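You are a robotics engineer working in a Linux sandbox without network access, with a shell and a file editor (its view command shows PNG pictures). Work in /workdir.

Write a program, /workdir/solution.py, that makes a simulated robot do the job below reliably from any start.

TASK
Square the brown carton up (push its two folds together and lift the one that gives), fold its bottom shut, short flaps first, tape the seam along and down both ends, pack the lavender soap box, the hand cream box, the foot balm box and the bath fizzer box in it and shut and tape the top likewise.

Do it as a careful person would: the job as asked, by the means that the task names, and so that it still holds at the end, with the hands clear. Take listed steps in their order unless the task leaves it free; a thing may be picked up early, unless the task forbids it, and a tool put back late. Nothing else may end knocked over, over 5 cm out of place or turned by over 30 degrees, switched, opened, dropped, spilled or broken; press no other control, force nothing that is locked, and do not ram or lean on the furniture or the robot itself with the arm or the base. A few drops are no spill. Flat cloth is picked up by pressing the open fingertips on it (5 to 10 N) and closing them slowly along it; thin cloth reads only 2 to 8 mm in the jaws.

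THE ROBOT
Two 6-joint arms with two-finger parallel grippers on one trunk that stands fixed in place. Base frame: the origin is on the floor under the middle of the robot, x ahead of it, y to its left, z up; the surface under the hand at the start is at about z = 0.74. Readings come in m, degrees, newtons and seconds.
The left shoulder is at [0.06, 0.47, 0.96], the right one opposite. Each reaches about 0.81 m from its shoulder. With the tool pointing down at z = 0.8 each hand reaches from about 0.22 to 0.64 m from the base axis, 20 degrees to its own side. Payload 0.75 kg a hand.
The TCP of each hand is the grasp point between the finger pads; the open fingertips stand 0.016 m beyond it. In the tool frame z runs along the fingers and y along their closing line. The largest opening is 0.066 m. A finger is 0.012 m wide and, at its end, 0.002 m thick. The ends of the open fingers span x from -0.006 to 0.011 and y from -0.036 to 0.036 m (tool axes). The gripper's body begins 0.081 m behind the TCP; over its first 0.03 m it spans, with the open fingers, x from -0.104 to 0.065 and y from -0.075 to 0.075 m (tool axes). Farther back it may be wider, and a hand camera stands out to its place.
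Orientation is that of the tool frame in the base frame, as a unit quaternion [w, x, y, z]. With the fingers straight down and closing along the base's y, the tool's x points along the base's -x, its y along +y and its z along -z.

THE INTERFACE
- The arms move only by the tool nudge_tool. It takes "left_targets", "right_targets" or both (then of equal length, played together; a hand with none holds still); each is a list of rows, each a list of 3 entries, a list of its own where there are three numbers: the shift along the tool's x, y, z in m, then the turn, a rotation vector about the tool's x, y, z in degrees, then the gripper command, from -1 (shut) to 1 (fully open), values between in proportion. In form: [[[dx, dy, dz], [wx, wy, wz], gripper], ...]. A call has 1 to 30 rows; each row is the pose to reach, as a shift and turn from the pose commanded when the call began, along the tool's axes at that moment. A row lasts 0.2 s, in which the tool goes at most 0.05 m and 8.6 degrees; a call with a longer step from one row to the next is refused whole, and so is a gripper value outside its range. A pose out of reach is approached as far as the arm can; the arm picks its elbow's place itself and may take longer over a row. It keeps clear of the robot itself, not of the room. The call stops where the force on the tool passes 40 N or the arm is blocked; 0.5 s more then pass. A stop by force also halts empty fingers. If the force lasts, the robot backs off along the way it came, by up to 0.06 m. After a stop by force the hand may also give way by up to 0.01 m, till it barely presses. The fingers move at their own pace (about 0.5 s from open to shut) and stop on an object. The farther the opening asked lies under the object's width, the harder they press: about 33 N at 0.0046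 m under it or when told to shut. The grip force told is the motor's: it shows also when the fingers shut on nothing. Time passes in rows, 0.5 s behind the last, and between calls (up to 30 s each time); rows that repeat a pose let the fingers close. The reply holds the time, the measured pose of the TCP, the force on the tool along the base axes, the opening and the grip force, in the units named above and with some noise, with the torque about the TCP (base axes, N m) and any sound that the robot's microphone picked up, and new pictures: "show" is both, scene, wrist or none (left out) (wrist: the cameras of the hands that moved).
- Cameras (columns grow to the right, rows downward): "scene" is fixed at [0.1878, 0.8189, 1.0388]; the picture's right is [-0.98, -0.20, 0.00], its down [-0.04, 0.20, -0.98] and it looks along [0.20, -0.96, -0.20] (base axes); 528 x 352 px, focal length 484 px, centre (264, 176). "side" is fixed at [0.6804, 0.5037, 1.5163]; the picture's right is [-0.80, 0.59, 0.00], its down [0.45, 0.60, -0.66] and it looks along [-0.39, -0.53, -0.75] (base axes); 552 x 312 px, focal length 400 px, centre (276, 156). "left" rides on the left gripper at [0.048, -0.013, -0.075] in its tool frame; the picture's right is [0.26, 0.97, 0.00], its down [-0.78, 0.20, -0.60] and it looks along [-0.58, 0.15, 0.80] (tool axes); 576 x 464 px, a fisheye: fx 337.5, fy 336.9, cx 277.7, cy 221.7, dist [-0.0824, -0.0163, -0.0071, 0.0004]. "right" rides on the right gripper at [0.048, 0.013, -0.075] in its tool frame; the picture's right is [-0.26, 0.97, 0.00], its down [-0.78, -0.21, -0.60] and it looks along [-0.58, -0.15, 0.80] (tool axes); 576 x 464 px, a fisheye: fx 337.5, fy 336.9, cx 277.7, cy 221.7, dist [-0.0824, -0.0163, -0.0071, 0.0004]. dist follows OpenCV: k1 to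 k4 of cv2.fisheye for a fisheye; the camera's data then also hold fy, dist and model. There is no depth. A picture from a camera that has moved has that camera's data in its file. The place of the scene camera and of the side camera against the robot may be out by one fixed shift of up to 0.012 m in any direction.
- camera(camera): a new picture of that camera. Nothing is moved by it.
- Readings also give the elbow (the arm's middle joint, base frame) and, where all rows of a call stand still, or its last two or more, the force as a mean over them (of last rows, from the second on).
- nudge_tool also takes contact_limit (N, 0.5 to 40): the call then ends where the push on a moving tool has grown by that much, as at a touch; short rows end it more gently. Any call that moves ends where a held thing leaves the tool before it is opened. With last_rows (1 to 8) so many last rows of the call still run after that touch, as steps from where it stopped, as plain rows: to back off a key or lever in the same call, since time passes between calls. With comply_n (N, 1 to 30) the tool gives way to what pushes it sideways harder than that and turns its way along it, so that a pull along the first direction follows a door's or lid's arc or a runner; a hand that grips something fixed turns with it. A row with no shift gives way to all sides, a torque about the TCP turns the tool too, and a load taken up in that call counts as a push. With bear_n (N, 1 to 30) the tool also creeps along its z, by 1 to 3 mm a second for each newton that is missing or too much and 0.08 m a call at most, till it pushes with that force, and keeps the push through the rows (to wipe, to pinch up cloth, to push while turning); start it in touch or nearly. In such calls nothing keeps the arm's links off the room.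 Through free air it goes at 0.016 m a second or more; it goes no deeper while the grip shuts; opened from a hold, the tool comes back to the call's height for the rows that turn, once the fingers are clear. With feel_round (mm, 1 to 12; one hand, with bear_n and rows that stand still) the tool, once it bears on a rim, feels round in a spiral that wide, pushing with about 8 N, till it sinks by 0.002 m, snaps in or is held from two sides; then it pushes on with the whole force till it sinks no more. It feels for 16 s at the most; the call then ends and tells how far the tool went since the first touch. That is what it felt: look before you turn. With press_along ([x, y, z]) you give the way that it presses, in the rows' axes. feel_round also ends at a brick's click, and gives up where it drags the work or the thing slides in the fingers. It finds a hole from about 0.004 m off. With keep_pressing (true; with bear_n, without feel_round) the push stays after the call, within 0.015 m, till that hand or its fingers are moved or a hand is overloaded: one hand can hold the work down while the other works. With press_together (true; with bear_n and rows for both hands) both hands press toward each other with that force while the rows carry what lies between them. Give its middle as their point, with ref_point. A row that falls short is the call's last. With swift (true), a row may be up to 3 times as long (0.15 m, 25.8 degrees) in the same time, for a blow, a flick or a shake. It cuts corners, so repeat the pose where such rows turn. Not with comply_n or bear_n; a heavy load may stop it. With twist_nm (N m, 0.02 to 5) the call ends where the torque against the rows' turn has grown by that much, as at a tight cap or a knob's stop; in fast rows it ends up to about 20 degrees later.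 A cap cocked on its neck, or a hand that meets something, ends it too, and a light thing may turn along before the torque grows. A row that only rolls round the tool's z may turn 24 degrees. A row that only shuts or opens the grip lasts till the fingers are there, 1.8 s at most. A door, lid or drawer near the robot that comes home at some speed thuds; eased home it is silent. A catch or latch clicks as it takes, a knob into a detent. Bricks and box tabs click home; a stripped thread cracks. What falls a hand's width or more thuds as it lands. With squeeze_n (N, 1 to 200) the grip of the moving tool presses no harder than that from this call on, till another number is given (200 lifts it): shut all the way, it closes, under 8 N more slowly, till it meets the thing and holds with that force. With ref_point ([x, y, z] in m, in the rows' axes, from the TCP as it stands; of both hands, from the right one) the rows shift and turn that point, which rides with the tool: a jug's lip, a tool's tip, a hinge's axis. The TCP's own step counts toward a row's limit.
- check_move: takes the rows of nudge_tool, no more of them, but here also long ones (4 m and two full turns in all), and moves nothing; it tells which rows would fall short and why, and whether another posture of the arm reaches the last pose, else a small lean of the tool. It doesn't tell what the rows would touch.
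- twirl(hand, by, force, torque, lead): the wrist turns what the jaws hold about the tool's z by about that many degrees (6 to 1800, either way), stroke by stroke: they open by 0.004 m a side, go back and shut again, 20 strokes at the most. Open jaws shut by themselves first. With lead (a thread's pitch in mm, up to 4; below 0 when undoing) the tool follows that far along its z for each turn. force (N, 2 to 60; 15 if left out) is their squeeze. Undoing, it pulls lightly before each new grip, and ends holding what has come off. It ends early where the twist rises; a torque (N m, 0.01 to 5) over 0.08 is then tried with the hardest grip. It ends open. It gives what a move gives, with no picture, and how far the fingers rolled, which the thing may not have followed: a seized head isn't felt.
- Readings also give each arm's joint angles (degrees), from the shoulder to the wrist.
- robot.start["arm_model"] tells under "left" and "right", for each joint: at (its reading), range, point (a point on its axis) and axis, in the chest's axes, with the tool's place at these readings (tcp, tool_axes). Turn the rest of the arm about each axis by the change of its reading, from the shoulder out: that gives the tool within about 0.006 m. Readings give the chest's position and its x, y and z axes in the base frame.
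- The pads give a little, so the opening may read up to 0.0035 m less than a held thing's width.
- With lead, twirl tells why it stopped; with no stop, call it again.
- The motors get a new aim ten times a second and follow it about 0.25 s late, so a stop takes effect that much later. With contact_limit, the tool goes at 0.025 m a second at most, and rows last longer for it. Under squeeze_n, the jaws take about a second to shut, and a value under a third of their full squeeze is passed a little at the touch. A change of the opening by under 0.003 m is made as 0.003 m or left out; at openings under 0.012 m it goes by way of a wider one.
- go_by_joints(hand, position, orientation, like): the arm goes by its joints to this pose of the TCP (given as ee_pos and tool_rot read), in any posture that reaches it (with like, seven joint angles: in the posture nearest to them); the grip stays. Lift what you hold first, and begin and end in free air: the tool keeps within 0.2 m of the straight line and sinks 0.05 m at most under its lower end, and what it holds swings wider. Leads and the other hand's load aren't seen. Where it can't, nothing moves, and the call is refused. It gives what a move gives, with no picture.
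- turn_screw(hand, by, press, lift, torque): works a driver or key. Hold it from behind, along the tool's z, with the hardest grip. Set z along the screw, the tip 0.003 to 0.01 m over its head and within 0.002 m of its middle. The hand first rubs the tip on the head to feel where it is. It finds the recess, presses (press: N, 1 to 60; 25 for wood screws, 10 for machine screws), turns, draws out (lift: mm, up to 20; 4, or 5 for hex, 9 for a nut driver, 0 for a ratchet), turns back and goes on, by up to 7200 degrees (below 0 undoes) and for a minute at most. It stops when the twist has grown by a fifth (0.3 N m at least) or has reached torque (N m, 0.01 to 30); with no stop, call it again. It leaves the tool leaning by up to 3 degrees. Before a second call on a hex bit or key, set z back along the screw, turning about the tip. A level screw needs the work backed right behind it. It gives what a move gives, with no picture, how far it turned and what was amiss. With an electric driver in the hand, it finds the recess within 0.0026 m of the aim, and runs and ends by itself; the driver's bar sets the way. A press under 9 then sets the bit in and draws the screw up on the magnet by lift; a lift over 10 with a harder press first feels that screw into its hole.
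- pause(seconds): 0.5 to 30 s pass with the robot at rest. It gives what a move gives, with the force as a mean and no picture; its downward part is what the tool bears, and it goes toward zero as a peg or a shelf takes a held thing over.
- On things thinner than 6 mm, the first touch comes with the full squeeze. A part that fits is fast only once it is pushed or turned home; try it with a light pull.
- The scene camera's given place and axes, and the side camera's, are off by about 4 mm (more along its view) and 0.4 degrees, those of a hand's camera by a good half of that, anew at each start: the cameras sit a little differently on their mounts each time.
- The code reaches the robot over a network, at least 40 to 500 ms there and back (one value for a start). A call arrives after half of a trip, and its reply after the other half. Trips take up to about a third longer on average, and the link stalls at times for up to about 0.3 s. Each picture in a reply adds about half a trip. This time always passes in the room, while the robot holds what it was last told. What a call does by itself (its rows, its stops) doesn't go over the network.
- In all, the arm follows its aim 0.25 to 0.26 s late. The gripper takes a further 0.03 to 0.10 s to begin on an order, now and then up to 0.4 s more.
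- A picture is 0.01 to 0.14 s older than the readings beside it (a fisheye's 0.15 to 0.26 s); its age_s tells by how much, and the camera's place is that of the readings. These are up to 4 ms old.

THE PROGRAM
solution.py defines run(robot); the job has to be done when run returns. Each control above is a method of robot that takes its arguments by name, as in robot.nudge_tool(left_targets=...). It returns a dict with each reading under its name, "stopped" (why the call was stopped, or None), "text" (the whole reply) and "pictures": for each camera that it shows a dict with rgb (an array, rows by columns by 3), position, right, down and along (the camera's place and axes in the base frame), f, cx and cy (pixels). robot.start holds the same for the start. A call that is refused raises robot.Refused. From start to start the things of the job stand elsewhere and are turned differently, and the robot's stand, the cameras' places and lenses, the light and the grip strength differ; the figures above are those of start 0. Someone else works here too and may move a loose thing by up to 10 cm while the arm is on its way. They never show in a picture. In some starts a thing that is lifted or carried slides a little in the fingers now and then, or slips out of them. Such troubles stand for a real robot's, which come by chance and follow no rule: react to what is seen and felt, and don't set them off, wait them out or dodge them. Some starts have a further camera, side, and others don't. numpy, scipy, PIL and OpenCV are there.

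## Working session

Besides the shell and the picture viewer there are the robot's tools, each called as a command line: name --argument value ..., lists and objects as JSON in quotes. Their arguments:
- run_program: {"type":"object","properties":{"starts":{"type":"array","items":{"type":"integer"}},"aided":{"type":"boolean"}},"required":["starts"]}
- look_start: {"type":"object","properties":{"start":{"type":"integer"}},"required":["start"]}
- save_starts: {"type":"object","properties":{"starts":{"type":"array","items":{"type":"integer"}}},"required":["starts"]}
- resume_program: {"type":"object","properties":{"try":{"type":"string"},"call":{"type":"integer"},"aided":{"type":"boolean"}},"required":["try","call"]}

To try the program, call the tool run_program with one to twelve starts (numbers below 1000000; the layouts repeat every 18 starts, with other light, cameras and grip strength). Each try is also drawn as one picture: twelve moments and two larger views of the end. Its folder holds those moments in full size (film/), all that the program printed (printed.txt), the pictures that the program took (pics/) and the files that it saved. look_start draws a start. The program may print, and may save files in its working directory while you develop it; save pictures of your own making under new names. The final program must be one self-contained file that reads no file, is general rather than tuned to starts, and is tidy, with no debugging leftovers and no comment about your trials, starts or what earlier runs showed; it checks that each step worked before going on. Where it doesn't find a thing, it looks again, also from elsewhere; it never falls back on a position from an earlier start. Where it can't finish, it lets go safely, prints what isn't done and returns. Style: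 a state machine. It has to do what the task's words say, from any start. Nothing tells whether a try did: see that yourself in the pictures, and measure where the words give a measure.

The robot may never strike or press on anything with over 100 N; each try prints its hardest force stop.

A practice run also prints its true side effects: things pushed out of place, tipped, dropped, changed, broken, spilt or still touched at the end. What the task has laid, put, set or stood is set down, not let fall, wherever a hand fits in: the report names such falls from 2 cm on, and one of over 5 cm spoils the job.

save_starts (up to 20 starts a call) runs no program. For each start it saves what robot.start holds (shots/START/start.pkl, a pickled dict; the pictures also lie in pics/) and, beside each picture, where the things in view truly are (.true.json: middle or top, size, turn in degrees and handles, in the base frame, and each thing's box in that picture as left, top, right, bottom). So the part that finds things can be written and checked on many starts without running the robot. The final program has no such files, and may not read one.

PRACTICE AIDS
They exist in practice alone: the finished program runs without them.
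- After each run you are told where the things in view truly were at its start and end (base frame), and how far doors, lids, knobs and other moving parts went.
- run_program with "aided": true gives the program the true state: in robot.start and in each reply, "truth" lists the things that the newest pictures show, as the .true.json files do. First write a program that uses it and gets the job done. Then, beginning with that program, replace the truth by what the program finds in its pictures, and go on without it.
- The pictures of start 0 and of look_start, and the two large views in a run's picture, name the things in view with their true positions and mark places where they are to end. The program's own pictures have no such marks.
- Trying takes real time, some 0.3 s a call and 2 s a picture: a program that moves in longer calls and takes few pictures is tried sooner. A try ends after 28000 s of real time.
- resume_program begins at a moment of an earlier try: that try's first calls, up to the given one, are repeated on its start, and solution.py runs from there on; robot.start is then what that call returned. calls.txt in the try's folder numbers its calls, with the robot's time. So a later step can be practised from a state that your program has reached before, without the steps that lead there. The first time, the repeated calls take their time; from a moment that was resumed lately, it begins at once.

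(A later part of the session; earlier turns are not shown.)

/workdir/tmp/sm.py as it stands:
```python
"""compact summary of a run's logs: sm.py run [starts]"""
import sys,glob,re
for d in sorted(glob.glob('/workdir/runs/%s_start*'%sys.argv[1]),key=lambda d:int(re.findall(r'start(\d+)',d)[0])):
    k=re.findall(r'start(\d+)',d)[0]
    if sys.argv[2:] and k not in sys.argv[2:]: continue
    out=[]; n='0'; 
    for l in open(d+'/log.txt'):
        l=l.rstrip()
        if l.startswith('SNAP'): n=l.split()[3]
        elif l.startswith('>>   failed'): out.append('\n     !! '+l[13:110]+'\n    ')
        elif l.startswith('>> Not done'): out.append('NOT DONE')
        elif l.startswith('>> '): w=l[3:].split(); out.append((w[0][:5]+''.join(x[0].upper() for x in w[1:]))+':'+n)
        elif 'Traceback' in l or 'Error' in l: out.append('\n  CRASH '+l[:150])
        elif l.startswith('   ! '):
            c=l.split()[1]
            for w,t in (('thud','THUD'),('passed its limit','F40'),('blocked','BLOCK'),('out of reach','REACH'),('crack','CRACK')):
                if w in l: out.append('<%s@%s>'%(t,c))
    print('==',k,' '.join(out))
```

```bash
cd /workdir && cat src/80_job.py
```

```text
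# ----------------------------------------------------------------- the job

SQUARING_PLACE, CREASING_PLACE = on_table(0.39, -0.05, -90), on_table(0.38, -0.1, 110)
BOTTOM_PLACE, TOP_PLACE = on_table(0.395, -0.08, 167), on_table(0.385, -0.11, 158)
SQUARING, BOTTOM, TOP = "squaring the carton", "shutting and taping the bottom", "shutting and taping the top"
TIDYING = "putting the tray back"
MOST_FAILURES, MOST_VISITS = 3, 12


class Job(Workbench):
    """The state machine. Each state is a method that returns the name of the next one, or raises Trouble."""

    def __init__(self, robot):
        super().__init__(robot)
        self.tray_home = self.gun_home = self.stroke = None
        self.to_do = [SQUARING, BOTTOM, *BOXES, TOP, TIDYING]
        self.visits, self.failures = Counter(), Counter()

    def step(self, state):
        print(state.replace("_", " "))
        self.visits[state] += 1
        try:
            following = getattr(self, state)()
        except Exception as trouble:
            print("  failed:", trouble)
            self.failures[state] += 1
            following = "draw_back"
        return "give_up" if self.failures[state] > MOST_FAILURES or self.visits[following] > MOST_VISITS else following

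    def done(self, part):
        self.to_do = [other for other in self.to_do if other != part]

    def survey(self):
        """Look over the table from high up and find the flat carton and the tray roughly."""
        self.views, self.sightings = [], []
        for y, tilt in ((0.16, -20), (0.16, -38), (0.44, -20)):
            self.move(Pose((0.28, y, 1.08), aim(0, tilt)), Pose((0.28, -y - 0.04, 1.08), aim(0, tilt)), speed=0.2)
            self.views += [self.look(hand) for hand in HANDS]
        (self.flat, flat_score), (self.tray, tray_score) = (max(map(spot, self.views), key=lambda found: found[1])
                                                            for spot in (spot_flat, spot_tray))
        expect(min(flat_score, tray_score) > 0.25, "the flat carton or the tray does not show")
        self.table = Table(self.views, [self.flat @ corners_of(*FLAT_BLOCK), self.tray @ TRAY_SHAPE])
        return "calibrate"

    def calibrate(self):
        """Learn how far the motors' readings are out: the right arm's from the flat carton, the left's from the tray."""
        expect(self.sight("right", "flat", 9) > 4, "the right camera cannot make out the flat carton")
        expect(self.sight("left", "tray", 9) > 4, "the left camera cannot make out the tray")
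        self.learn()
        return "take_stock"

    def take_stock(self):
        """Find the tape gun and the boxes, and map the free part of the table."""
        self.find_gun([view for view in self.views if view.hand == "right"])
        self.table = Table(self.views, [self.flat @ corners_of(*FLAT_BLOCK), self.tray @ TRAY_SHAPE]
                           + [self.gun @ corners_of(*part) for part in GUN_PARTS])
        self.find_boxes([view for view in self.views if view.hand == "left"][-5:], BOXES)
        self.tray_home, self.gun_home = self.tray_home or self.tray, self.gun_home or self.gun
        return "clear_tray"

    def packing_place(self):
        """The best place to pack in: well on the table, and as far from the left shoulder as that hand reaches down into it."""
        x = max(0.32, self.table.outline[:, 0, 0].min() + 0.055)
        return on_table(x, SHOULDER["left"][1] - np.sqrt(0.54 ** 2 - (x - SHOULDER["left"][0]) ** 2), 188)

    def picking_ease(self, boxes, rim):
        """How well boxes at these places can be picked up beside the carton with its long flaps spread."""
        blocks, ease = Carton(rim, ON_BOTTOM, (-75, 0, -75, 0)).blocks(), 1
        for name, place in boxes.items():
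            ease = ease and min(ease, max(self.ease(plan, "carton", "tray", *BOXES, besides=blocks)
                                          for plan in picking_plans(place, BOXES[name])))
        return ease

    def clear_tray(self):
        """Slide the tray to the left, out of the carton's way."""
        def room(tray):
            boxes = {name: tray @ self.tray.inv() @ place for name, place in self.boxes.items()}
            value = min(self.clearance(tray @ block_points(*TRAY_BLOCK), "tray", *BOXES) / 0.02, (self.table.depth([tray.p]) - 0.055) / 0.03,
                        (self.table.depth([place.p for place in boxes.values()]) + 0.015) / 0.02)
            return value > 0 and min(value, self.picking_ease(boxes, standing(self.packing_place(), ON_BOTTOM)))

        x, y = self.tray.p[:2]
        goals = [on_table(a, b, self.tray.yaw) for b in np.arange(0.34, y + 0.04, -0.015)
                 for a in sorted(np.arange(0.34, 0.52, 0.02), key=lambda a: abs(a - np.clip(x, 0.38, 0.44)))]
        goal = easiest(goals, room)
        if goal:
            self.forget("tray")
            self.slide_tray(goal)
            self.find_tray_and_boxes()
        return "align_flat"

    def squaring_ease(self, flat):
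        opened = Carton(flat @ lying(0), ON_FLAPS)
        room = min(self.clearance(flat @ block_points(*FLAT_BLOCK), "carton") / 0.015, 
                   self.table.depth(flat @ [(NEAR_FOLD, 0, 0), (FAR_FOLD, 0, 0)]) / 0.01 - 7)
        ease = room > 0 and min(room, self.ease(squaring_plan(flat) + straightening_plan(flat, 40), "carton"))
        plans = pinching_plans(opened, ["right"], [0], swinging_up(opened, CREASING_PLACE @ Pose(R=rot_z(180))), SWING_BEND)
        return ease and min(ease, max((self.ease(plan, "carton") for plan in plans), default=0))

    def align_flat(self):
        """Drag the flat carton to where both hands can work on its folds."""
        places = [moved(SQUARING_PLACE, x, y, yaw) for x in np.arange(-0.09, 0.12, 0.015) for y in np.arange(-0.135, 0.1, 0.015)
                  for yaw in (0, -10, 10, -20, 20)]
        goal = easiest(by_distance(places, SQUARING_PLACE), self.squaring_ease)
        expect(goal, "there is no room to square the carton")
        if self.squaring_ease(self.flat) < 0.5 * self.squaring_ease(goal):
            way = slide_way(self.flat, goal, lambda place: self.clearance(place @ block_points(*FLAT_BLOCK), "carton"))
            expect(way, "there is no way to drag the flat carton")
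            axes = {hand: [aim(SIDE[hand] * heading, tilt, roll) for tilt in (25, 12, 35) for heading in (70, 40, 90) for roll in (180, 90, -90)]
                    for hand in HANDS}
            self.forget("flat")
            if self.slide([self.flat] + way, {hand: product([(x, 0, FLAT_TOP)], axes[hand]) for hand, x in zip(HANDS, (-0.03, 0.17))}, 9, "carton"):
                self.flat = goal
            else:
                way = [Pose(place.p + (place.R - self.flat.R) @ FLAT_MIDDLE, self.flat.R) for place in [self.flat] + way[:9]]
                expect(self.slide(way, {"right": product([FLAT_MIDDLE], axes["right"])}, 11, "carton"), "the flat carton is out of reach")
                self.flat = way[-1]
        return "sight_flat"

    def sight_flat(self):
        """Let both cameras see the flat carton, which also ties the two arms' errors together."""
        self.park("left")
        found = [self.sight(hand, "flat", 3) for hand in HANDS[::-1]]
        expect(found[0], "the flat carton does not show")
        self.learn()
        return "open_flat" if found[1] and self.squaring_ease(self.flat) > 0 else "align_flat"

    def open_flat(self):
        """Push the two folds together and lift the far one, which gives."""
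        flat, force = self.flat, 6 + 4 * self.visits["open_flat"]
        self.take_up(squaring_plan(flat), (SHUT, OPEN))
        self.move(backstop(flat, -0.109, 0.02), poke(flat, 0.248, 0.02), speed=0.06)
        self.settle(*HANDS)
        self.move(backstop(flat, -0.109, 0.0025, 0, 4), poke(flat, 0.248, 0.007, 0, 7), speed=0.025)
        touches = backstop(flat, -0.09, 0.0025, 10, 4), poke(flat, 0.248, 0.007, 3, 7)
        self.move(*touches, speed=0.02)
        near, far = ((flat.inv() @ (self.arms[hand].pose @ touch.point))[0] for hand, touch in zip(HANDS, touches))
        expect(abs(far - near - 0.337) < 0.012, "the fingers are not on both folds")
        self.move(backstop(flat, near, 0.0025, max(0.7 * force, 10), 5), poke(flat, far - 0.001, 0.025, force, 1), speed=0.03, hold=1)
        self.move(backstop(flat, near, 0.0025, force / 2, 4), [lift_fold(flat, near, a, force) for a in (25, 45, 65, 90)], speed=0.04)
        self.move(backstop(flat, near, 0.0025, 0, 3), [lift_fold(flat, near, a, 2) for a in (75, 60, 45, 33)], speed=0.06)
        self.move(backstop(flat, near - 0.04, 0.05), lift_fold(flat, near, 33, 0).shifted(flat.R @ (0.03, 0, 0.05)), speed=0.08)
        self.carton = half_open(flat @ Pose((near - NEAR_FOLD, 0, 0)))
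        self.find_carton(skew=12)
        return "straighten"

    def straighten(self):
        """Bend the walls well past square, so that they spring back to it."""
        flat, first = self.carton.rim @ lying(self.carton.skew).inv(), min(88 - self.carton.skew, 80)
        self.take_up(straightening_plan(flat, first), (SHUT, OPEN))
        self.move(backstop(flat, -0.112, 0.004), straddle(flat, NEAR_FOLD, first, back=0.024), speed=0.05)
        self.move(backstop(flat, NEAR_FOLD, 0.0025, 2, 4), speed=0.025)
        stages = [(angle, 7, 3) for angle in np.linspace(first + 6, 85, 4)] + [(94, 8, 5)]
        self.move(backstop(flat, NEAR_FOLD, 0.0025, 5, 4), [straddle(flat, NEAR_FOLD, *stage) for stage in stages], speed=0.06)
        flat = flat.shifted(0, 0, self.right.miss(straddle(flat, NEAR_FOLD, 94))[2])
        self.move(right=straddle(flat, NEAR_FOLD, 94, 7, 18), speed=0.03)
        self.move([backstop(flat, x, z) for x, z in ((-0.12, 0.02), (-0.16, 0.09), (-0.2, 0.16))], speed=0.12)
        angle = 94
        for stages in (((100, 5, 18), (112, 3, 16)),) + (((124, 1, 12), (136, 1, 12)),) * 3:
            flat = flat.shifted(self.right.miss(straddle(flat, NEAR_FOLD, angle)) * (1, 1, 0))
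            self.move(right=[straddle(flat, NEAR_FOLD, max(a, angle), *forces) for a, *forces in stages], speed=0.05)
            height = (flat.inv() @ (self.right.pose @ UPPER_FINGER))[2] - 2 * BOARD
            angle = max(180 - np.degrees(np.arcsin(min(1, height / WIDTH))), 104)
            if angle > 132:
                break
        self.wait(4)
        flat = flat.shifted(self.right.miss(straddle(flat, NEAR_FOLD, angle)) * (1, 1, 0))
        self.move(right=[straddle(flat, NEAR_FOLD, a, 0, 2) for a in (125, 112, 100, 88)] + [straddle(flat, NEAR_FOLD, 86, up=0.06)], speed=0.05)
        self.carton = Carton(on_table(*flat.p[:2], flat.yaw) @ lying(0), ON_FLAPS)
        self.find_carton(10, [self.carton.skewed(skew) for skew in (25, 50)])
        expect(abs(self.carton.skew) < 9, "the carton is not square yet")
        return "stand_up"

    def stand_up(self):
        """Swing the lying carton up by a flap, bottom upward."""
        carton = self.carton
        self.done(SQUARING)
        for yaw, y, x in product((-70, -90), (-0.1, -0.14, -0.06, -0.19), (0.38, 0.35, 0.42)):
            rims = swinging_up(carton, on_table(x, y, yaw))
            if (self.carton_room(rims[-1]) > 0.5 and all(self.clearance(carton.at(rim).points(), "carton") > 0.01 for rim in rims[2:])
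                    and self.pinch(["right"], [0], rims, SWING_BEND)):
                self.find_carton()
                return "fold_short_flaps"
        raise Trouble("the lying carton is out of reach")

    def closing_ease(self, carton):
        """For the bottom: long flaps, tape and turning over. For the top, where it cannot be moved in between: all flaps and tape."""
        plan = folding_plan(carton.rim, min(*carton.angles[::2], 50) - 5) + taping_plan(carton.rim)
        if carton.depth == ON_BOTTOM:
            return self.ease(creasing_plan(carton) + plan, "carton")
        shut = Carton(carton.rim, carton.depth, [90] * 4)
        swept = np.vstack([shut.at(flipped(shut, angle, 0.02)).points() for angle in (45, 90, 135)])
        return min(self.ease(plan + flipping_plan(shut), "carton"), self.clearance(swept, "carton") / 0.015)

    def fold_short_flaps(self):
        """Fold both short flaps in and crease them, so that they stay down."""
        if self.carton.depth == ON_FLAPS:
            self.place_carton(lambda carton: self.ease(creasing_plan(carton), "carton"), CREASING_PLACE)
        else:
            self.place_carton(self.closing_ease, TOP_PLACE)
        carton = self.carton
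        self.take_up(creasing_plan(carton), (0.054, 0.054))
        self.work(crease, carton, (0, 0.055, 0.054, 0.015), speed=0.06)
        self.settle(*HANDS, within=0.003)
        self.work(crease, carton, *[(angle, radius, 0.054, 0, force) for angle, radius, force in (
            (0, 0.055, 0), (20, 0.052, 2), (45, 0.048, 3), (70, 0.044, 5), (90, 0.04, 6), (110, 0.038, 6))], speed=0.05)
        for angle, opening in ((130, 0.036), (145, 0.028), (155, 0.022)):
            self.work(crease, carton, (angle, 0.036, opening, 0, 7), opening=opening, speed=0.02, hold=2, squeeze_n=15)
        self.wait(5)
        self.work(crease, carton, (130, 0.036, 0.054), (90, 0.04, 0.054), (50, 0.05, 0.054, 0.02), opening=0.054, speed=0.06, squeeze_n=200)
        self.rise(*HANDS, height=0.045)
        self.carton.angles[1::2] = 90
        return "fold_long_flaps"

    def fold_long_flaps(self):
        """Fold both long flaps over and leave the left hand holding them down."""
        self.find_carton()
        if self.carton.depth == ON_FLAPS:
            self.place_carton(self.closing_ease, BOTTOM_PLACE)
        rim, first = self.carton.rim, min(*self.carton.angles[::2], 50) - 5
        self.take_up(folding_plan(rim, first), (OPEN, SHUT))
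        self.work(fold, rim, (first, 0.055, 0.015), speed=0.06)
        self.settle(*HANDS, within=0.003)
        self.work(fold, rim, *[(angle, np.interp(angle, (35, 90), (0.055, 0.043)), 0, np.interp(angle, (-60, 35, 90), (0, 4, 8)))
                               for angle in np.linspace(first + 10, 90, 8)], speed=0.05)
        expect(all(self.arms[hand].miss(fold(rim, hand, 90, 0.043))[2] < 0.012 for hand in HANDS), "the long flaps do not go down")
        self.move([hold_seam(rim, *stage) for stage in ((0, 7, 7), (42, 7, 7), (42, 0, 15))], turn=20, hold=1)
        self.left.holds, self.left.source = "flaps", hold_seam(rim, 42, 0, 15)
        self.carton.angles[::2] = 90
        self.move(right=[fold(rim, "right", 90, 0.04, 0.01), fold(rim, "right", 90, 0.04, 0.06).shifted(rim.R @ (0, 0.04, 0))], speed=0.06)
        return "fetch_gun"

    def fetch_gun(self):
        """Take the tape gun by its handle."""
        self.find_carton()
        for _ in range(3):
            grasp = self.gun @ GUN_GRASP
            self.go("right", [grasp.shifted(0, 0, 0.09), grasp], OPEN)
            place, share = fit_gun([self.look("right")], self.gun)
            if share > 0.4 and place.gap(self.gun)[0] < 0.015:
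                break
            self.find_gun([])
        else:
            raise Trouble("the tape gun does not lie where it was seen")
        self.gun, grasp = place, place @ GUN_GRASP
        self.move(right=[grasp.shifted(0, 0, 0.05), grasp.shifted(0, 0, 0.01)], speed=0.06, opening=0.046)
        self.settle("right")
        self.move(right=grasp, speed=0.025, hold=1)
        self.settle("right", within=0.003)
        self.grip("right", SHUT, 6)
        expect(abs(self.right.width - HANDLE_WIDTH) < 0.005, "the fingers are not on the gun's handle")
        self.right.holds, self.right.load, self.right.source = "tape gun", GUN_LOAD, self.gun_home @ GUN_GRASP
        self.move(right=grasp.shifted(0, 0, 0.15), speed=0.05, hold=2)
        return "tape" if self.right.has_grip() and measure_hold(self.look("right"), self.right.pose) else "retake_gun"

    def retake_gun(self):
        """The gun has slipped in the fingers or out of them: take it afresh."""
        self.empty_hand("right")
        return "fetch_gun"

    def tape(self):
        """Lead the gun up the far wall and along the seam."""
        rim = self.carton.rim
        self.move(self.left.source, speed=0.05)
        self.go("right", taping_plan(rim)[0][2])
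        hold = measure_hold(self.look("right"), self.right.pose)
        if not hold:
            return "retake_gun"
        stroke = self.stroke = Stroke(self, rim, hold, (-0.15, 0, -0.02, 9, 0, 0))
        stroke.climb(0.003)
        stroke.run((-0.094, -0.004, 0.032, TOP_LEAN, 0, 0))
        stroke.correct(0.003)
        x = -0.087 + stroke.trail()
        stroke.run((x - 0.006, -0.004, 0.032, TOP_LEAN, 0, 0), (x, -0.004, SEAM, TOP_LEAN, 2, -6))
        stroke.roll(-0.005, x + 0.024, -0.036, -0.01)
        self.rise("left", height=0.075)
        self.move([hold_down(rim, 0.06), hold_down(rim, 0, 3), hold_down(rim, 0, 16)], speed=0.06, hold=1)
        stroke.roll(-0.008, 0.026, 0.06)
        stroke.expect_whole("the seam")
        return "tape_end"

    def tape_end(self):
        """Lead the gun over the near edge, down that wall, and tip it back, which cuts the tape."""
        stroke = self.stroke
        height = stroke.station[2]
        stroke.run((0.09, -0.008, height, TOP_LEAN, 1, -7), (0.094, -0.008, height + 0.018, 12, 0, 0),
                   (0.094, -0.01, height + 0.022, FULL_LEAN, 0, 0))
        stroke.correct()
        stroke.feel_top()
        if stroke.hears("snap"):
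            stroke.lay("the near edge", (0.07, -0.01, SEAM, FULL_LEAN, 0, -5))
        stroke.feel_edge(-0.011, self.carton.skew)
        stroke.descend(-0.012)
        stroke.cut(-0.014)
        self.done(BOTTOM if self.carton.depth == ON_FLAPS else TOP)
        return "return_gun"

    def return_gun(self):
        """Put the tape gun away and let go of the carton."""
        self.end_stroke()
        self.empty_hand("right")
        self.rise("left")
        self.left.holds = None
        return "turn_over" if self.carton.depth == ON_FLAPS else "clear_carton"

    def end_stroke(self):
        stroke, self.stroke = self.stroke, None
        if stroke:
            stroke.leave()

    def turn_over(self):
        """Squeeze the carton between the hands and turn it onto its taped bottom, also from where it stands on its end."""
        self.find_carton()
        first = 0 if self.carton.stands() else 90
        carton = Carton(flipped(self.carton, -first, 0), ON_FLAPS, [90] * 4)
        self.take_up(flipping_plan(carton, first), (SHUT, OPEN))
        self.settle(*HANDS)
        self.work(flip, carton, (first, 0), (first, 0, 0, 8), speed=0.03, hold=1)
        self.heard = ""
        for last in range(first + 45, 181, 45):
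            self.work(flip, carton, *[(angle, 0.02, 0, 8) for angle in np.linspace(last - 45, last, 5)], speed=0.08, turn=25)
            if "thud" in self.heard:
                self.work(flip, carton, (last, 0.02, 0.04), speed=0.05)
                break
        else:
            self.work(flip, carton, (180, -0.002, 0, 8), speed=0.04, hold=1)
            self.work(flip, carton, (180, 0, 0.04), speed=0.05)
        self.carton, *others = carton.turnings()
        self.find_carton(guesses=others)
        return "spread_flaps" if self.carton.depth == ON_BOTTOM else "turn_over"

    def packing_ease(self, carton):
        rim = carton.rim
        swept = np.vstack([Carton(rim, ON_BOTTOM, (angle, 0) * 2).points() for angle in (-90, -120, -150)])
        ease = max(0, self.clearance(swept, "carton") / 0.015)
        ease = ease and min(ease, self.ease(packing_plan(rim) + spreading_plan(rim), "carton"))
        return ease and min(ease, self.picking_ease(self.boxes, rim))

    def spread_flaps(self):
        """Bend the long top flaps outward, to make room for the hand."""
        self.place_carton(self.packing_ease, self.packing_place(), range(-70, 41, 10))
        rim = self.carton.rim
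        self.take_up(spreading_plan(rim), (OPEN, OPEN))
        self.settle(*HANDS, within=0.003)
        self.work(spread, rim, (0, 0.05, 0.012), speed=0.04)
        self.work(spread, rim, *[(angle, 0.05, 0, min(angle / 30, 4)) for angle in range(10, 151, 20)], speed=0.05)
        self.work(spread, rim, *[(angle,) for angle in range(130, 49, -20)], speed=0.06)
        self.rise(*HANDS, height=0.08)
        self.carton.angles[::2] = -80
        self.find_carton()
        expect(max(self.carton.angles[::2]) < -60, "the long flaps stand in the way")
        return "pick_box"

    def pick_box(self):
        """Take the next box from the tray."""
        name = next(name for name in BOXES if name in self.boxes)
        box, arm, seat = BOXES[name], self.left, box_seat(self.carton.rim, BOXES[name])
        self.park("right")
        for _ in range(3):
            plans = sorted(picking_plans(self.boxes[name], box), key=lambda plan: plan[0][2][1].gap(seat)[1])
            plan = easiest(plans, lambda plan: 3 * self.ease(plan, name, "tray"))
            expect(plan, f"the {name} is out of reach")
            self.go("left", plan[0][2], OPEN)
            place, score = match_top([self.look("left")], box, self.boxes[name], 0.012, range(-6, 7, 2))
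            if is_sure(place, score, self.boxes[name], 0.007):
                break
            self.find_boxes([], [name])
        else:
            raise Trouble(f"the {name} does not lie where it was seen")
        grasp = place @ self.boxes[name].inv() @ plan[0][2][1]
        self.move(grasp.shifted(0, 0, 0.03), speed=0.06, opening=box_opening(box))
        self.settle("left")
        self.move(grasp, speed=0.04)
        self.settle("left")
        self.grip("left", SHUT, 7, squeeze_n=12)
        expect(abs(arm.width - box.size[1]) < 0.006, f"the fingers are not on the {name}")
        arm.holds, arm.load, arm.source = name, box_grasp(box).inv() @ block_points(*box_block(box)), grasp
        self.boxes[name] = place
        self.move(grasp.shifted(0, 0, 0.08), speed=0.08, hold=1)
        expect(arm.has_grip(), f"the {name} has slipped out of the fingers")
        return "set_box"

    def set_box(self):
        """Set the box in the hand down in the carton."""
        arm = self.left
        name, seat = arm.holds, box_seat(self.carton.rim, BOXES[arm.holds])
        self.go("left", [seat.shifted(0, 0, 0.12), seat])
        self.settle("left", within=0.003)
        self.move(seat.shifted(0, 0, 0.04), speed=0.06)
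        self.settle("left", within=0.003)
        self.lead(seat.shifted(0, 0, -0.002), speed=0.025, hold=1, contact_limit=12)
        expect(arm.pose.p[2] < seat.p[2] + 0.018, f"the {name} does not come down to the carton's floor")
        self.grip("left", arm.width + 0.009, 3, squeeze_n=200)
        arm.holds, arm.load = None, NO_LOAD
        del self.boxes[name]
        self.done(name)
        self.rise("left", height=0.12)
        if self.boxes:
            return "pick_box"
        self.find_carton()
        return "fold_short_flaps"

    def clear_carton(self):
        """Slide the finished carton away from where the tray belongs."""
        self.find_carton()
        carton, home = self.carton, Block(self.tray_home, *TRAY_BLOCK)

        def room(rim):
            return min(self.carton_room(rim), home.distance(carton.at(rim).points()) / 0.025)

        if room(carton.rim) < 0.5:
            shifts = sorted(product(np.arange(-0.04, 0.13, 0.02), np.arange(-0.26, 0, 0.02), [0]), key=np.linalg.norm)
            goal = easiest((carton.rim.shifted(shift) for shift in shifts), room)
            expect(goal, "there is no room for the finished carton")
            grips = product([(0, 0, BOARD)], [aim(heading, 20, roll) for heading in (60, 30, 90) for roll in (180, 90, -90)])
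            expect(self.slide([carton.rim.toward(goal, t) for t in (0, 0.5, 1)], {"right": grips}, 11, "carton"), "the carton is out of reach")
            self.carton = carton.at(goal)
            self.find_carton()
        return "return_tray"

    def return_tray(self):
        """Slide the tray back to where it stood."""
        for _ in range(3):
            self.find_tray(self.inspect("left", self.tray @ TRAY_SHAPE, 2))
            if self.tray.gap(self.tray_home)[0] < 0.025:
                self.done(TIDYING)
                return "finish"
            self.slide_tray(Pose(self.tray_home.p, self.tray.R))
        raise Trouble("the tray is not back in its place")

    def finish(self):
        """Take the hands clear."""
        for hand in HANDS:
            self.park(hand)
        return None

    # When a step has gone wrong.

    def empty_hand(self, hand):
        """Put back what a hand holds; if it has lost that, look for it."""
        arm = self.arms[hand]
        name = arm.holds
        if arm.has_grip():
            self.gun = self.gun_home if name == "tape gun" else self.gun
            self.put_back(hand)
            return
        arm.holds, arm.load, below = None, NO_LOAD, on_table(*arm.pose.p[:2], self.gun.yaw)
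        self.grip(hand, OPEN, 2, squeeze_n=200)
        if name == "tape gun":
            self.gun = below
            self.find_gun([])
        elif np.all(np.abs(self.carton.rim.inv() @ below.p)[:2] < BODY[:2] - 0.02):
            del self.boxes[name]
            self.done(name)
        else:
            self.find_boxes(self.inspect(hand, below @ TRAY_SHAPE, 3), [name])

    def draw_back(self):
        """Let go of the carton, get the hands into free air and empty them."""
        with suppress(Trouble):
            self.end_stroke()
        for hand, arm in self.arms.items():
            if arm.holds == "flaps":
                arm.holds = None
            if not arm.holds and arm.opening < 0.04 and arm.width > 0.001:
                self.grip(hand, 0.05, 3, squeeze_n=200)
            with suppress(Trouble):
                self.move(**{hand: [arm.pose, arm.pose @ Pose((0, 0, 0 if arm.holds else -0.02))]}, speed=0.06)
            with suppress(Trouble):
                self.rise(hand, height=np.clip(1.0 - arm.pose.p[2], 0.02, 0.1))
        for hand, arm in self.arms.items():
            if arm.holds:
                self.empty_hand(hand)
        return "look_again"

    def look_again(self):
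        """See how the carton stands now and go on from there."""
        if self.tray_home is None:
            return "survey"
        if SQUARING in self.to_do:
            self.carton = self.carton or half_open(self.flat)
            self.forget("flat")
            self.park("left")
            if self.sight("right", "flat", 2):
                self.carton = None
                self.learn()
                self.find_tray_and_boxes()
                return "align_flat" if self.tray.gap(self.tray_home)[0] > 0.04 else "clear_tray"
        self.find_carton(12 if SQUARING in self.to_do else 3, self.carton.mishaps(BOTTOM not in self.to_do))
        carton, long_flaps = self.carton, self.carton.angles[::2]
        if carton.depth == ON_FLAPS and BOTTOM not in self.to_do:
            return "turn_over"
        if not carton.stands():
            return "straighten" if abs(carton.skew) > 9 else "stand_up"
        if carton.depth == ON_BOTTOM and self.boxes:
            self.find_tray_and_boxes()
            return "pick_box" if max(long_flaps) < -60 else "spread_flaps"
        if TOP in self.to_do:
            return "fold_long_flaps" if max(long_flaps) > 20 else "fold_short_flaps"
        return "clear_carton"

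    def give_up(self):
        """Leave things as safe and tidy as can be, and tell what is not done."""
        for state in (self.draw_back, self.return_tray, self.finish) if self.tray_home else (self.draw_back, self.finish):
            with suppress(Exception):
                state()
        print("Not done:", "; ".join(f"packing the {part}" if part in BOXES else part for part in self.to_do) or "taking the hands clear")
        return None


def run(robot):
    job, state = Job(robot), "survey"
    while state:
        state = job.step(state)
```

```bash
cd /workdir && cat src/70_bench.py
```

```text
# ----------------------------------------------------------- the workbench

PARKED = {"left": Pose((0.30, 0.42, 1.06), aim(0)), "right": Pose((0.30, -0.45, 1.06), aim(0))}
LOW_THINGS = Block(Pose(), (-1, -2, 0), (2, 2, TABLE + 0.06))


class Workbench(Rig):
    """The arms with what is known of the things on the table, and the ways to find, reach and shift these."""

    def __init__(self, robot):
        super().__init__(robot)
        self.table, self.flat, self.carton, self.tray, self.gun = LOW_THINGS, None, None, None, None
        self.boxes, self.views, self.sightings = {}, [], []

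    # Keeping clear.

    def obstacles(self, *without):
        """All that is not in a hand. Until the small things have been found, one layer stands for them."""
        if self.gun is None:
            return [STAND, self.table, LOW_THINGS]
        things = {name: [Block(place, *box_block(BOXES[name]))] for name, place in self.boxes.items()}
        things["tray"] = [Block(self.tray, *TRAY_BLOCK)]
        things["tape gun"] = [Block(self.gun, *part) for part in GUN_PARTS]
        things["carton"] = self.carton.blocks() if self.carton else [Block(self.flat, *FLAT_BLOCK)]
        without += (self.left.holds, self.right.holds)
        return [STAND, self.table] + [block for name, blocks in things.items() if name not in without for block in blocks]

    def clearance(self, points, *without):
        return min(block.distance(points) for block in self.obstacles(*without))

    def ease(self, plan, *without, besides=()):
        """How comfortably a plan can be carried out: 1 is ample, 0 is not at all."""
        tracks = []
        for hand, _, poses in plan:
            tracks.append(best_track(self.arms[hand], poses))
            if tracks[-1] is None:
                return 0.0
        blocks, least = self.obstacles(*without) + list(besides), min(1.0, *map(comfort, tracks))
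        for (hand, points, _), track in zip(plan, tracks):
            for q in track:
                least = min(least, Space(self.arms[hand], blocks, points).room(q) / 0.015)
                if least <= 0:
                    return 0.0
        return least

    def space(self, hand):
        arm = self.arms[hand]
        return Space(arm, [TABLE_TOP] + self.obstacles(), np.vstack([hand_points(arm.opening), arm.load]), self.arms[OTHER[hand]])

    def travel(self, hand, goal):
        """Bring an arm round all obstacles into a posture. An idle other arm makes way if it has to."""
        other = self.arms[OTHER[hand]]
        for _ in range(3):
            self.anchor(hand)
            route = self.space(hand).route(goal)
            if not route and not other.holds and other.target.gap(PARKED[other.hand])[0] > 0.02:
                self.park(other.hand)
                route = self.space(hand).route(goal)
            expect(route, f"the {hand} hand finds no way to {np.round(self.arms[hand].place(goal).p, 3)}")
            stopped = self.swing(hand, route)
            if stopped != FELL_SHORT:
                break
        expect(not stopped, f"the {hand} hand was stopped on its way: {stopped}")

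    def go(self, hand, poses, opening=None):
        """Bring a hand to the first of these poses, in a posture that reaches the others too."""
        track = best_track(self.arms[hand], poses, -0.5)
        expect(track, f"the {hand} hand cannot reach {np.round(poses[0].p, 3)}")
        if opening is not None and opening != self.arms[hand].opening:
            self.grip(hand, opening, 2)
        self.travel(hand, track[0])

    def take_up(self, plan, openings):
        """Bring both hands to where a plan begins."""
        for (hand, _, poses), opening in zip(plan, openings):
            self.go(hand, poses, opening)

    def park(self, hand):
        self.go(hand, [PARKED[hand]])

    def rise(self, *hands, height=0.06):
        """Stop pressing and go straight up."""
        self.move(**{hand: [self.arms[hand].pose, self.arms[hand].pose.shifted(0, 0, height)] for hand in hands}, speed=0.08)

    def work(self, touch, frame, *stages, **options):
        """Take both hands through some stages of a piece of work."""
        stopped = self.lead(*both(touch, frame, *stages), **options)
        if stopped and "left the tool" in stopped:
            stopped = self.lead(*both(touch, frame, stages[-1]), **options)
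        expect(not stopped or "left the tool" in stopped, f"the hands were stopped: {stopped}")

    # Finding things.

    def inspect(self, hand, points, count=1):
        """Pictures of some points from different sides, taken with little travel."""
        arm, views = self.arms[hand], []
        if arm.opening != OPEN:
            self.grip(hand, OPEN, 2)
        postures = viewing_postures(self.space(hand), points, (0.26, 0.39), 30, 0.75)
        while postures and len(views) < count:
            self.travel(hand, min(postures, key=lambda q: np.abs(q - arm.q).max()))
            views.append(self.look(hand))
            postures = [q for q in postures if np.linalg.norm(arm.place(q).p - arm.target.p) > 0.1]
        return views

    def sight(self, hand, name, count):
        """Look at the flat carton or the tray from several postures. Returns how many of the looks told its place."""
        shape, sight = {"flat": (flat_edges()[0][::6], sight_flat), "tray": (TRAY_SHAPE, sight_tray)}[name]
        place, found = getattr(self, name), 0
        self.grip(hand, OPEN, 1)
        space = self.space(hand)
        for q in telling_tour(space, viewing_postures(space, place @ shape, (0.21, 0.35), 70), count + 4):
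            self.travel(hand, q)
            view = self.look(hand)
            self.views.append(view)
            camera = sight(view, place)
            if camera is not None:
                self.sightings.append(Sighting(hand, view.joints, view.mount, camera, name))
                found += 1
            if found == count:
                break
        self.park(hand)
        return found

    def forget(self, name):
        """The flat carton or the tray no longer lies where it was sighted."""
        self.sightings = [s._replace(place=f"{name} until {len(self.sightings)}") if s.place == name else s
                          for s in self.sightings]

    def learn(self):
        """Work out the arms' errors, and where the flat carton and the tray lie, from all sightings so far."""
        self.sightings, (errors, places, _) = explain(self.sightings)
        for hand, arm in self.arms.items():
            arm.q = arm.q + errors[hand][:6] - arm.errors[:6]
            arm.errors = errors[hand]
        for view in self.views:
            view.pose = true_camera(view.hand, view.joints, view.mount, errors[view.hand])
        self.flat, self.tray = places.get("flat", self.flat), places.get("tray", self.tray)

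    def find_tray(self, views):
        guess = max((spot_tray(view, self.tray.p, 0.3) for view in views), key=lambda found: found[1])[0]
        guess = moved(guess, 0, 0, 180 * (abs(wrap(guess.yaw - self.tray.yaw)) > 90))
        x, share, _ = fit_outline(views, is_not_mat, lambda x: [moved(guess, *x) @ TRAY_SHAPE], vec(0.02, 0.02, 6), crisp=False)
        expect(share > 0.4, "the tray does not show")
        self.tray = moved(guess, *x)

    def find_boxes(self, views, names):
        """Find these boxes on the tray or round it, with more pictures if need be."""
        for name in names:
            expected = self.boxes.get(name)
            for reach in (0.17, 0.17, 0.3, 0.4):
                views = views or self.inspect("left", self.tray @ TRAY_SHAPE, 3)
                place, score = find_box(views, BOXES[name], self.tray.p, reach, self.table)
                if is_sure(place, score, expected, 0.015):
                    break
                expected, views = place, []
            else:
                raise Trouble(f"the {name} does not show")
            self.boxes[name] = place

    def find_tray_and_boxes(self):
        views = self.inspect("left", self.tray @ TRAY_SHAPE, 3)
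        self.find_tray(views)
        self.find_boxes(views, list(self.boxes))

    def find_gun(self, views):
        """Find the tape gun in these pictures or in new ones."""
        for _ in range(3):
            place, share = max(map(spot_gun, views), key=lambda found: found[1], default=(None, 0))
            if share > 0.4:
                self.gun = fit_gun(views, place)[0]
                return
            views = self.inspect("right", (self.gun or on_table(0.44, -0.52, 0)) @ np.vstack(GUN_SHAPE), 2)
        raise Trouble("the tape gun does not show")

    def find_carton(self, skew=3.0, guesses=()):
        """Measure the opened carton with two pictures, from the hands that are free."""
        hands = [hand for hand in HANDS if not self.arms[hand].holds]
        for enough in (0.55, 0.45, 0.38):
            views = [view for hand in hands for view in self.inspect(hand, self.carton.points(), 2 // len(hands))]
            expect(views, "there is no view of the carton")
            carton, share, _ = max((guess.search(views, skew) for guess in (self.carton, *guesses)), key=lambda fit: fit[1])
            if share > enough:
                self.carton = carton
                return
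        raise Trouble("the carton does not stand as it should")

    # Shifting things.

    def put_back(self, hand):
        """Set what a hand holds down where it belongs."""
        arm = self.arms[hand]
        self.go(hand, [arm.source.shifted(0, 0, 0.17), arm.source])
        self.move(**{hand: arm.source.shifted(0, 0, 0.05)}, speed=0.05)
        self.lead(**{hand: arm.source}, speed=0.025, hold=1, contact_limit=15)
        self.grip(hand, min(arm.width + 0.028, OPEN), 3, squeeze_n=200)
        arm.holds, arm.load = None, NO_LOAD
        self.rise(hand, height=0.1)

    def slide(self, way, grips, force, *without):
        """Press on a thing and take it along a way. grips: for each hand, points on the thing and tool axes to choose from.

        Returns False, with nothing moved, if a hand cannot follow the way."""
        def ease(hand, path):
            pressed = min(STAND.distance(pose.shifted(0, 0, -0.025) @ HAND_BODY) for pose in path)
            return pressed > 0 and min(pressed / 0.015, self.ease([(hand, hand_points(SHUT), path)], *without))

        paths = {hand: easiest((dragging(way, point, R) for point, R in choices), lambda path: ease(hand, path))
                 for hand, choices in grips.items()}
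        if not all(paths.values()):
            return False
        for hand, path in paths.items():
            self.go(hand, path, SHUT)
        self.move(**{hand: path[1] for hand, path in paths.items()}, speed=0.06)
        self.settle(*paths)
        presses = dict.fromkeys(paths, 6.0)
        for _ in range(3):
            self.move(**{hand: path[2].amended(press=presses[hand]) for hand, path in paths.items()}, speed=0.025, hold=2)
            lacks = {hand: self.arms[hand].lack(force) for hand in paths}
            presses = {hand: np.clip(presses[hand] + lacks[hand], -4, 16) for hand in paths}
            if max(map(abs, lacks.values())) < 2.5:
                break
        paths = {hand: [touch.amended(press=presses[hand]) for touch in path[2:]] for hand, path in paths.items()}
        self.move(**paths, speed=0.06, turn=20, hold=1)
        leads = {hand: np.zeros(3) for hand in paths}
        for _ in range(3):
            misses = {hand: self.arms[hand].miss(path[-1]) * (1, 1, 0) for hand, path in paths.items()}
            if max(map(np.linalg.norm, misses.values())) < 0.008:
                break
            leads = {hand: np.clip(leads[hand] - misses[hand], -0.03, 0.03) for hand in paths}
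            if self.lead(**{hand: path[-1].amended(leads[hand]) for hand, path in paths.items()}, speed=0.04, hold=1):
                break
        self.rise(*paths, height=0.07)
        return True

    def slide_tray(self, goal):
        """Slide the tray, with what is on it, by a fingertip near its middle."""
        own = ("tray", *self.boxes)
        way = slide_way(self.tray, goal, lambda place: self.clearance(place @ block_points(*TRAY_BLOCK), *own))
        expect(way, "there is no way to slide the tray")
        boxes = [Block(place, *box_block(BOXES[name])) for name, place in self.boxes.items()]
        spots = sorted(product(np.arange(-0.07, 0.071, 0.005), np.arange(-0.04, 0.041, 0.005), [TRAY_FLOOR]), key=np.linalg.norm)
        spots = [spot for spot in spots if self.table.depth([self.tray @ spot, goal @ spot]) > 0.025]
        fingers = hand_points(SHUT)
        for hand, gap in product(HANDS, (0.008, 0.004)):
            axes = [aim(heading, 8, roll) for heading in (SIDE[hand] * 45, SIDE[hand] * 90, 0) for roll in (90, -90, 180)]
            grips = ((spot, R) for spot in spots for R in axes
                     if all(box.distance(placed(FINGERTIP, R, self.tray @ spot) @ fingers) > gap for box in boxes))
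            if self.slide(way, {hand: islice(grips, 60)}, 11, *own):
                self.boxes = {name: goal @ self.tray.inv() @ place for name, place in self.boxes.items()}
                self.tray = goal
                return
        raise Trouble("neither hand can slide the tray")

    def pinch(self, hands, flaps, rims, bend=0):
        """Take the carton by a flap, lead it through some rims and let go. Returns False if no hand can."""
        plan = easiest(pinching_plans(self.carton, hands, flaps, rims, bend), lambda plan: self.ease(plan, "carton"))
        if not plan:
            return False
        hand, _, path = plan[0]
        arm = self.arms[hand]
        self.park(OTHER[hand])
        self.go(hand, path, OPEN)
        self.settle(hand, within=0.003)
        self.move(**{hand: path[1]}, speed=0.05)
        self.settle(hand, within=0.003)
        self.grip(hand, SHUT)
        expect(arm.width > 0.0005, "the fingers missed the flap")
        self.move(**{hand: path[2:-1]}, speed=0.07, turn=22, hold=1)
        self.grip(hand, OPEN, 3)
        self.move(**{hand: arm.target @ Pose((0, 0, -0.036))}, speed=0.06)
        self.carton = self.carton.at(standing(rims[-1], self.carton.depth))
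        return True

    def squeeze(self, rims):
        """Take the carton between the hands, lead it through some rims and let go. Returns False if they cannot."""
        plan = carrying_plan(self.carton, rims)
        if min(self.carton.angles[::2]) < -20 or not self.ease(plan, "carton"):
            return False
        self.take_up(plan, (SHUT, OPEN))
        self.settle(*HANDS)
        for part, speed in ((slice(1, 3), 0.03), (slice(3, -1), 0.06), (slice(-1, None), 0.05)):
            self.move(*[poses[part] for _, _, poses in plan], speed=speed, turn=20, hold=1)
        self.carton = self.carton.at(rims[-1])
        return True

    def carton_room(self, rim):
        """How well the carton would stand there: 1 is well on the table and clear of everything."""
        carton = self.carton.at(rim)
        return min((self.table.depth([rim.p]) - 0.04) / 0.015, self.clearance(carton.points(), "carton") / 0.015)

    def carry_carton(self, goal):
        """Take the carton to a place, or as far toward it as one grip reaches. Returns False if it cannot be taken."""
        carton, loaded = self.carton, len(self.boxes) < len(BOXES)
        way = slide_way(carton.rim, goal, lambda rim: self.clearance(carton.at(rim).points(), "carton"))
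        upright = [k for k in range(4) if abs(carton.angles[k]) < 30]
        for count in (10, 8, 6, 4, 2) if way else ():
            lifted = [rim.shifted(0, 0, 0.002 if loaded else 0.008) for rim in [carton.rim] + way[:count]]
            if self.pinch(HANDS, upright, [carton.rim] + lifted + [way[count - 1].shifted(0, 0, -0.001)]):
                return True
        return bool(way) and max(self.carton.angles) > 45 and any(self.squeeze([carton.rim] + way[:count]) for count in (10, 6, 3))

    def place_carton(self, ease, best, turns=range(-20, 21, 5)):
        """Unless ease(carton) is good where it stands, bring the carton to the nearest place to the best one where it is."""
        def worth(rim):
            value = ease(self.carton.at(rim))
            return value > 0 and min(value, self.carton_room(rim))

        self.carton = self.carton.facing(best.yaw)
        if worth(self.carton.rim) > 0.6:
            return
        places = [moved(best, x, y, yaw) for x in np.arange(-0.09, 0.1, 0.01) for y in np.arange(-0.1, 0.1, 0.0125) for yaw in turns]
        goal = easiest((standing(place, self.carton.depth) for place in by_distance(places, best)), worth)
        expect(goal, "there is no place on the table for the next step")
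        for _ in range(4):
            if worth(self.carton.rim) > 0.8 * worth(goal) or not self.carry_carton(goal):
                break
            self.find_carton()
            self.carton = self.carton.facing(best.yaw)
            if worth(self.carton.rim) > 0.3 * worth(goal):
                break
        expect(worth(self.carton.rim) > 0, "the carton could not be brought to its place")
```

```bash
cd /workdir && cat dev/dry.py && cat dev/cfg.py && cat tmp/use.sh && nproc && ls snaps | wc -l && python3 tmp/sm.py 089 14
```

```text
"""planning dry run on pickled layouts: python3 dev/dry.py run k"""
import sys,time,os; sys.dont_write_bytecode=True; sys.path.insert(0,'/workdir/dev')
import sol
from sol import *
import fake,pickle,lab
np.set_printoptions(precision=3,suppress=True,linewidth=170)
SOFT=('fingers','long flaps do','not square','come down')
def expect_(c,m):
    if not c and not any(w in m for w in SOFT): raise Trouble(m)
sol.expect=expect_; sol.measure_hold=lambda *a:GUN_HOLD
class Dry(Job):
    def look(s,hand): s.wait(); return None
    def inspect(s,hand,points,count=1):
        v=Job.inspect(s,hand,points,count)
        if len(v)<count: print('    FEW VIEWS',hand,len(v))
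        return v
    def step(s,state):
        s.visits[state]+=1; return getattr(s,state)()
    def find_carton(s,*a,**k):
        for h in HANDS: s.inspect(h,s.carton.points())
    def check_carton(s,*h): pass
    def find_tray(s,v): pass
    def sight(s,hand,name,count): s.park(hand); return count
    def learn(s): pass
    def find_boxes(s,v,n):
        if not s.boxes: Job.find_boxes(s,v,n)
    def carry_carton(s,goal):
        a=s.carton.rim; r=Job.carry_carton(s,goal); print('    carry',a.p,round(a.yaw),'->',s.carton.rim.p,round(s.carton.rim.yaw),'goal',goal.p,round(goal.yaw)); return r
    def pinch(s,h,f,rims,b=0):
        r=Job.pinch(s,h,f,rims,b)
        if r: print('    pinched to',rims[-1].p,round(rims[-1].yaw))
        return r
    def slide(s,way,grips,*a):
        r=Job.slide(s,way,grips,*a); print('    slide',list(grips),way[0].p,round(way[0].yaw),'->',way[-1].p,round(way[-1].yaw),r); return r
    def tape(s): s.go("right", taping_plan(s.carton.rim)[0][2]); return "tape_end"
    def tape_end(s): s.stroke=None; s.rise('right',height=.1); return 'return_gun'
if __name__=='__main__':
  for k in sys.argv[2:]:
    j,t=pickle.load(open(f'/workdir/runs/{sys.argv[1]}_start{k}/job.pkl','rb')); f=fake.Fake('start1')
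    f.cmd={h:a.sent for h,a in j.arms.items()}; f.q={h:a.read_joints() for h,a in j.arms.items()}
    s=Dry(f); s.__dict__.update({n:v for n,v in j.__dict__.items() if n not in('robot','things')})
    for a in s.arms.values(): a.holds=None; a.source=None; a.unsure=False
    Arm.has_grip=lambda a:True
    state='take_stock'; print('=== layout',k); f0,m0=sol.fit_gun,sol.match_top
    try:
      while state:
        t0=time.process_time(); r0=f.r['time']; sol.print=lambda *a:None; was=state; state=s.step(state)
        if was=='take_stock': sol.fit_gun=lambda v,g:(g,1); sol.match_top=lambda v,b,n,*a:(n,1); print('  gun',s.gun.p,round(s.gun.yaw),'table',s.table.outline[:,0].min(0),s.table.outline[:,0].max(0))
        extra=''
        if was=='sight_flat': extra=s.squaring_ease(s.flat)
        if was=='fold_long_flaps': extra=s.closing_ease(s.carton)
        print('  %s cpu %.0f robot %.0f'%(was,time.process_time()-t0,f.r['time']-r0),extra)
        if s.visits[was]>6: raise Trouble('loop')
    except Trouble as e: print('  TROUBLE in',state,e)
    s.robot=None; pickle.dump((s,state),open(f'/tmp/dry{k}.pkl','wb')); sol.fit_gun,sol.match_top=f0,m0
from lab import *
VERBOSE=True
UNTIL=[]
EACH='run'
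def true_rim(J):
    t=J.robot.truth; W=[np.array(t['brown carton'+w]['centre']) for w in ('',' back wall',' left wall',' right wall')]
    yaw=bearing(W[3]-W[2]); yaw+=180*(abs(wrap(yaw-J.carton.rim.yaw))>90)
    return Pose(np.mean(W,0)+(0,0,.0505),rot_z(yaw))
def gun_truth(J):
    t=J.robot.truth.get('tape gun')
    if 'tape gun' not in J.robot.fresh: return ''
    g=J.right.pose@(J.stroke.hold if getattr(J,"stroke",None) else GUN_HOLD).inv(); d=unit(np.array(t['centre'])-t['handles'][0]); m=g.R@unit(vec(.093,.018,0))
    w=np.cross(m,d); R=Rotation.from_rotvec(w).as_matrix()@g.R; U=true_rim(J)
    roller=U.inv()@(t['centre']+R@(ROLLER-(0,0,.029)))
    return 'TRUE %s rot %s th %.1f'%(np.round(1e3*roller),np.round(np.degrees(g.R.T@w)[1:],1),-np.degrees(np.arcsin((U.R.T@d)[1])))
def tape_pics(J):
    U=J.carton.rim
    for k,(hand,pts) in enumerate((('right',block_points((-.105,-.03,-.05),(-.06,.03,0))),('right',block_points((.06,-.03,-.05),(.105,.03,0))))):
        arm=J.arms[hand]; J.grip(hand,OPEN,2); P=viewing_postures(J.space(hand),U@pts,(.16,.3),150,.9)
        sg=-1 if k==0 else 1
        q=max(P,key=lambda q:sg*unit(U.inv()@(arm.place(q)@arm.lens.mount.p)-(sg*.1,0,0))[0]); J.travel(hand,q); v=J.look(hand)
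        grid=np.stack(np.meshgrid(np.arange(-.08,.08,.0005),np.arange(-.07,.21,.0005)),-1); y,s=grid[...,0],grid[...,1]
        G=np.stack([sg*np.where(s<0,.1035,.1035-s),y,np.where(s<0,s+.0035,.0035)],-1)
        im=v.sample(v.rgb,U@G).transpose(1,0,2).copy(); im[:8,::20]=(0,0,255); im[:16,140]=(255,0,0)
        Image.fromarray(np.clip(255*(im/255.)**.75,0,255).astype(np.uint8)).save('t_%03d_%s.png'%(J.robot.n,'far' if k==0 else 'near'))
def hook(J,G):
    def after(r,t,*a,**k):
        pic(J,'scene')
        log('#%d'%J.robot.n,np.round(t.aim*(1e3,1e3,1e3,1,1,1,1)).astype(int),'err',np.round(1e3*t.error()).astype(int),'w %.1f'%(1e3*t.arm.width),'G%.0f'%t.arm.reply['right_gripper_force'],'F',np.round(t.rim.R.T@t.arm.force).astype(int),gun_truth(J))
    G['wrap_method'](Stroke,EACH,after)
    G['wrap_method'](Job,'return_gun',lambda *a:(J.park('left'),tape_pics(J)))
    import sol
    sure=sol.is_sure
    def logged(place,score,expected,within):
        r=sure(place,score,expected,within)
        log('   match %.2f'%score,'gap %.0f'%(1e3*place.gap(expected)[0]) if place is not None and expected is not None else '',bool(r)); return r
    sol.is_sure=logged
#!/bin/bash
printf "import sys\nsys.dont_write_bytecode=True\nsys.path.insert(0,'/workdir/dev')\nfrom $1 import run\n" > /workdir/solution.py
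2
1249
== 14 surve:0 calib:16 takeS:86 clearT:88 alignF:108 sightF:119 alignF:153 sightF:164 alignF:192 sightF:201 alignF:227 sightF:237 alignF:266 sightF:277 alignF:308 sightF:318 alignF:347 sightF:355 alignF:383 sightF:393 alignF:422 sightF:432 alignF:460 sightF:470 alignF:499 sightF:509 alignF:539 sightF:550 alignF:580 sightF:590 giveU:617 NOT DONE
```

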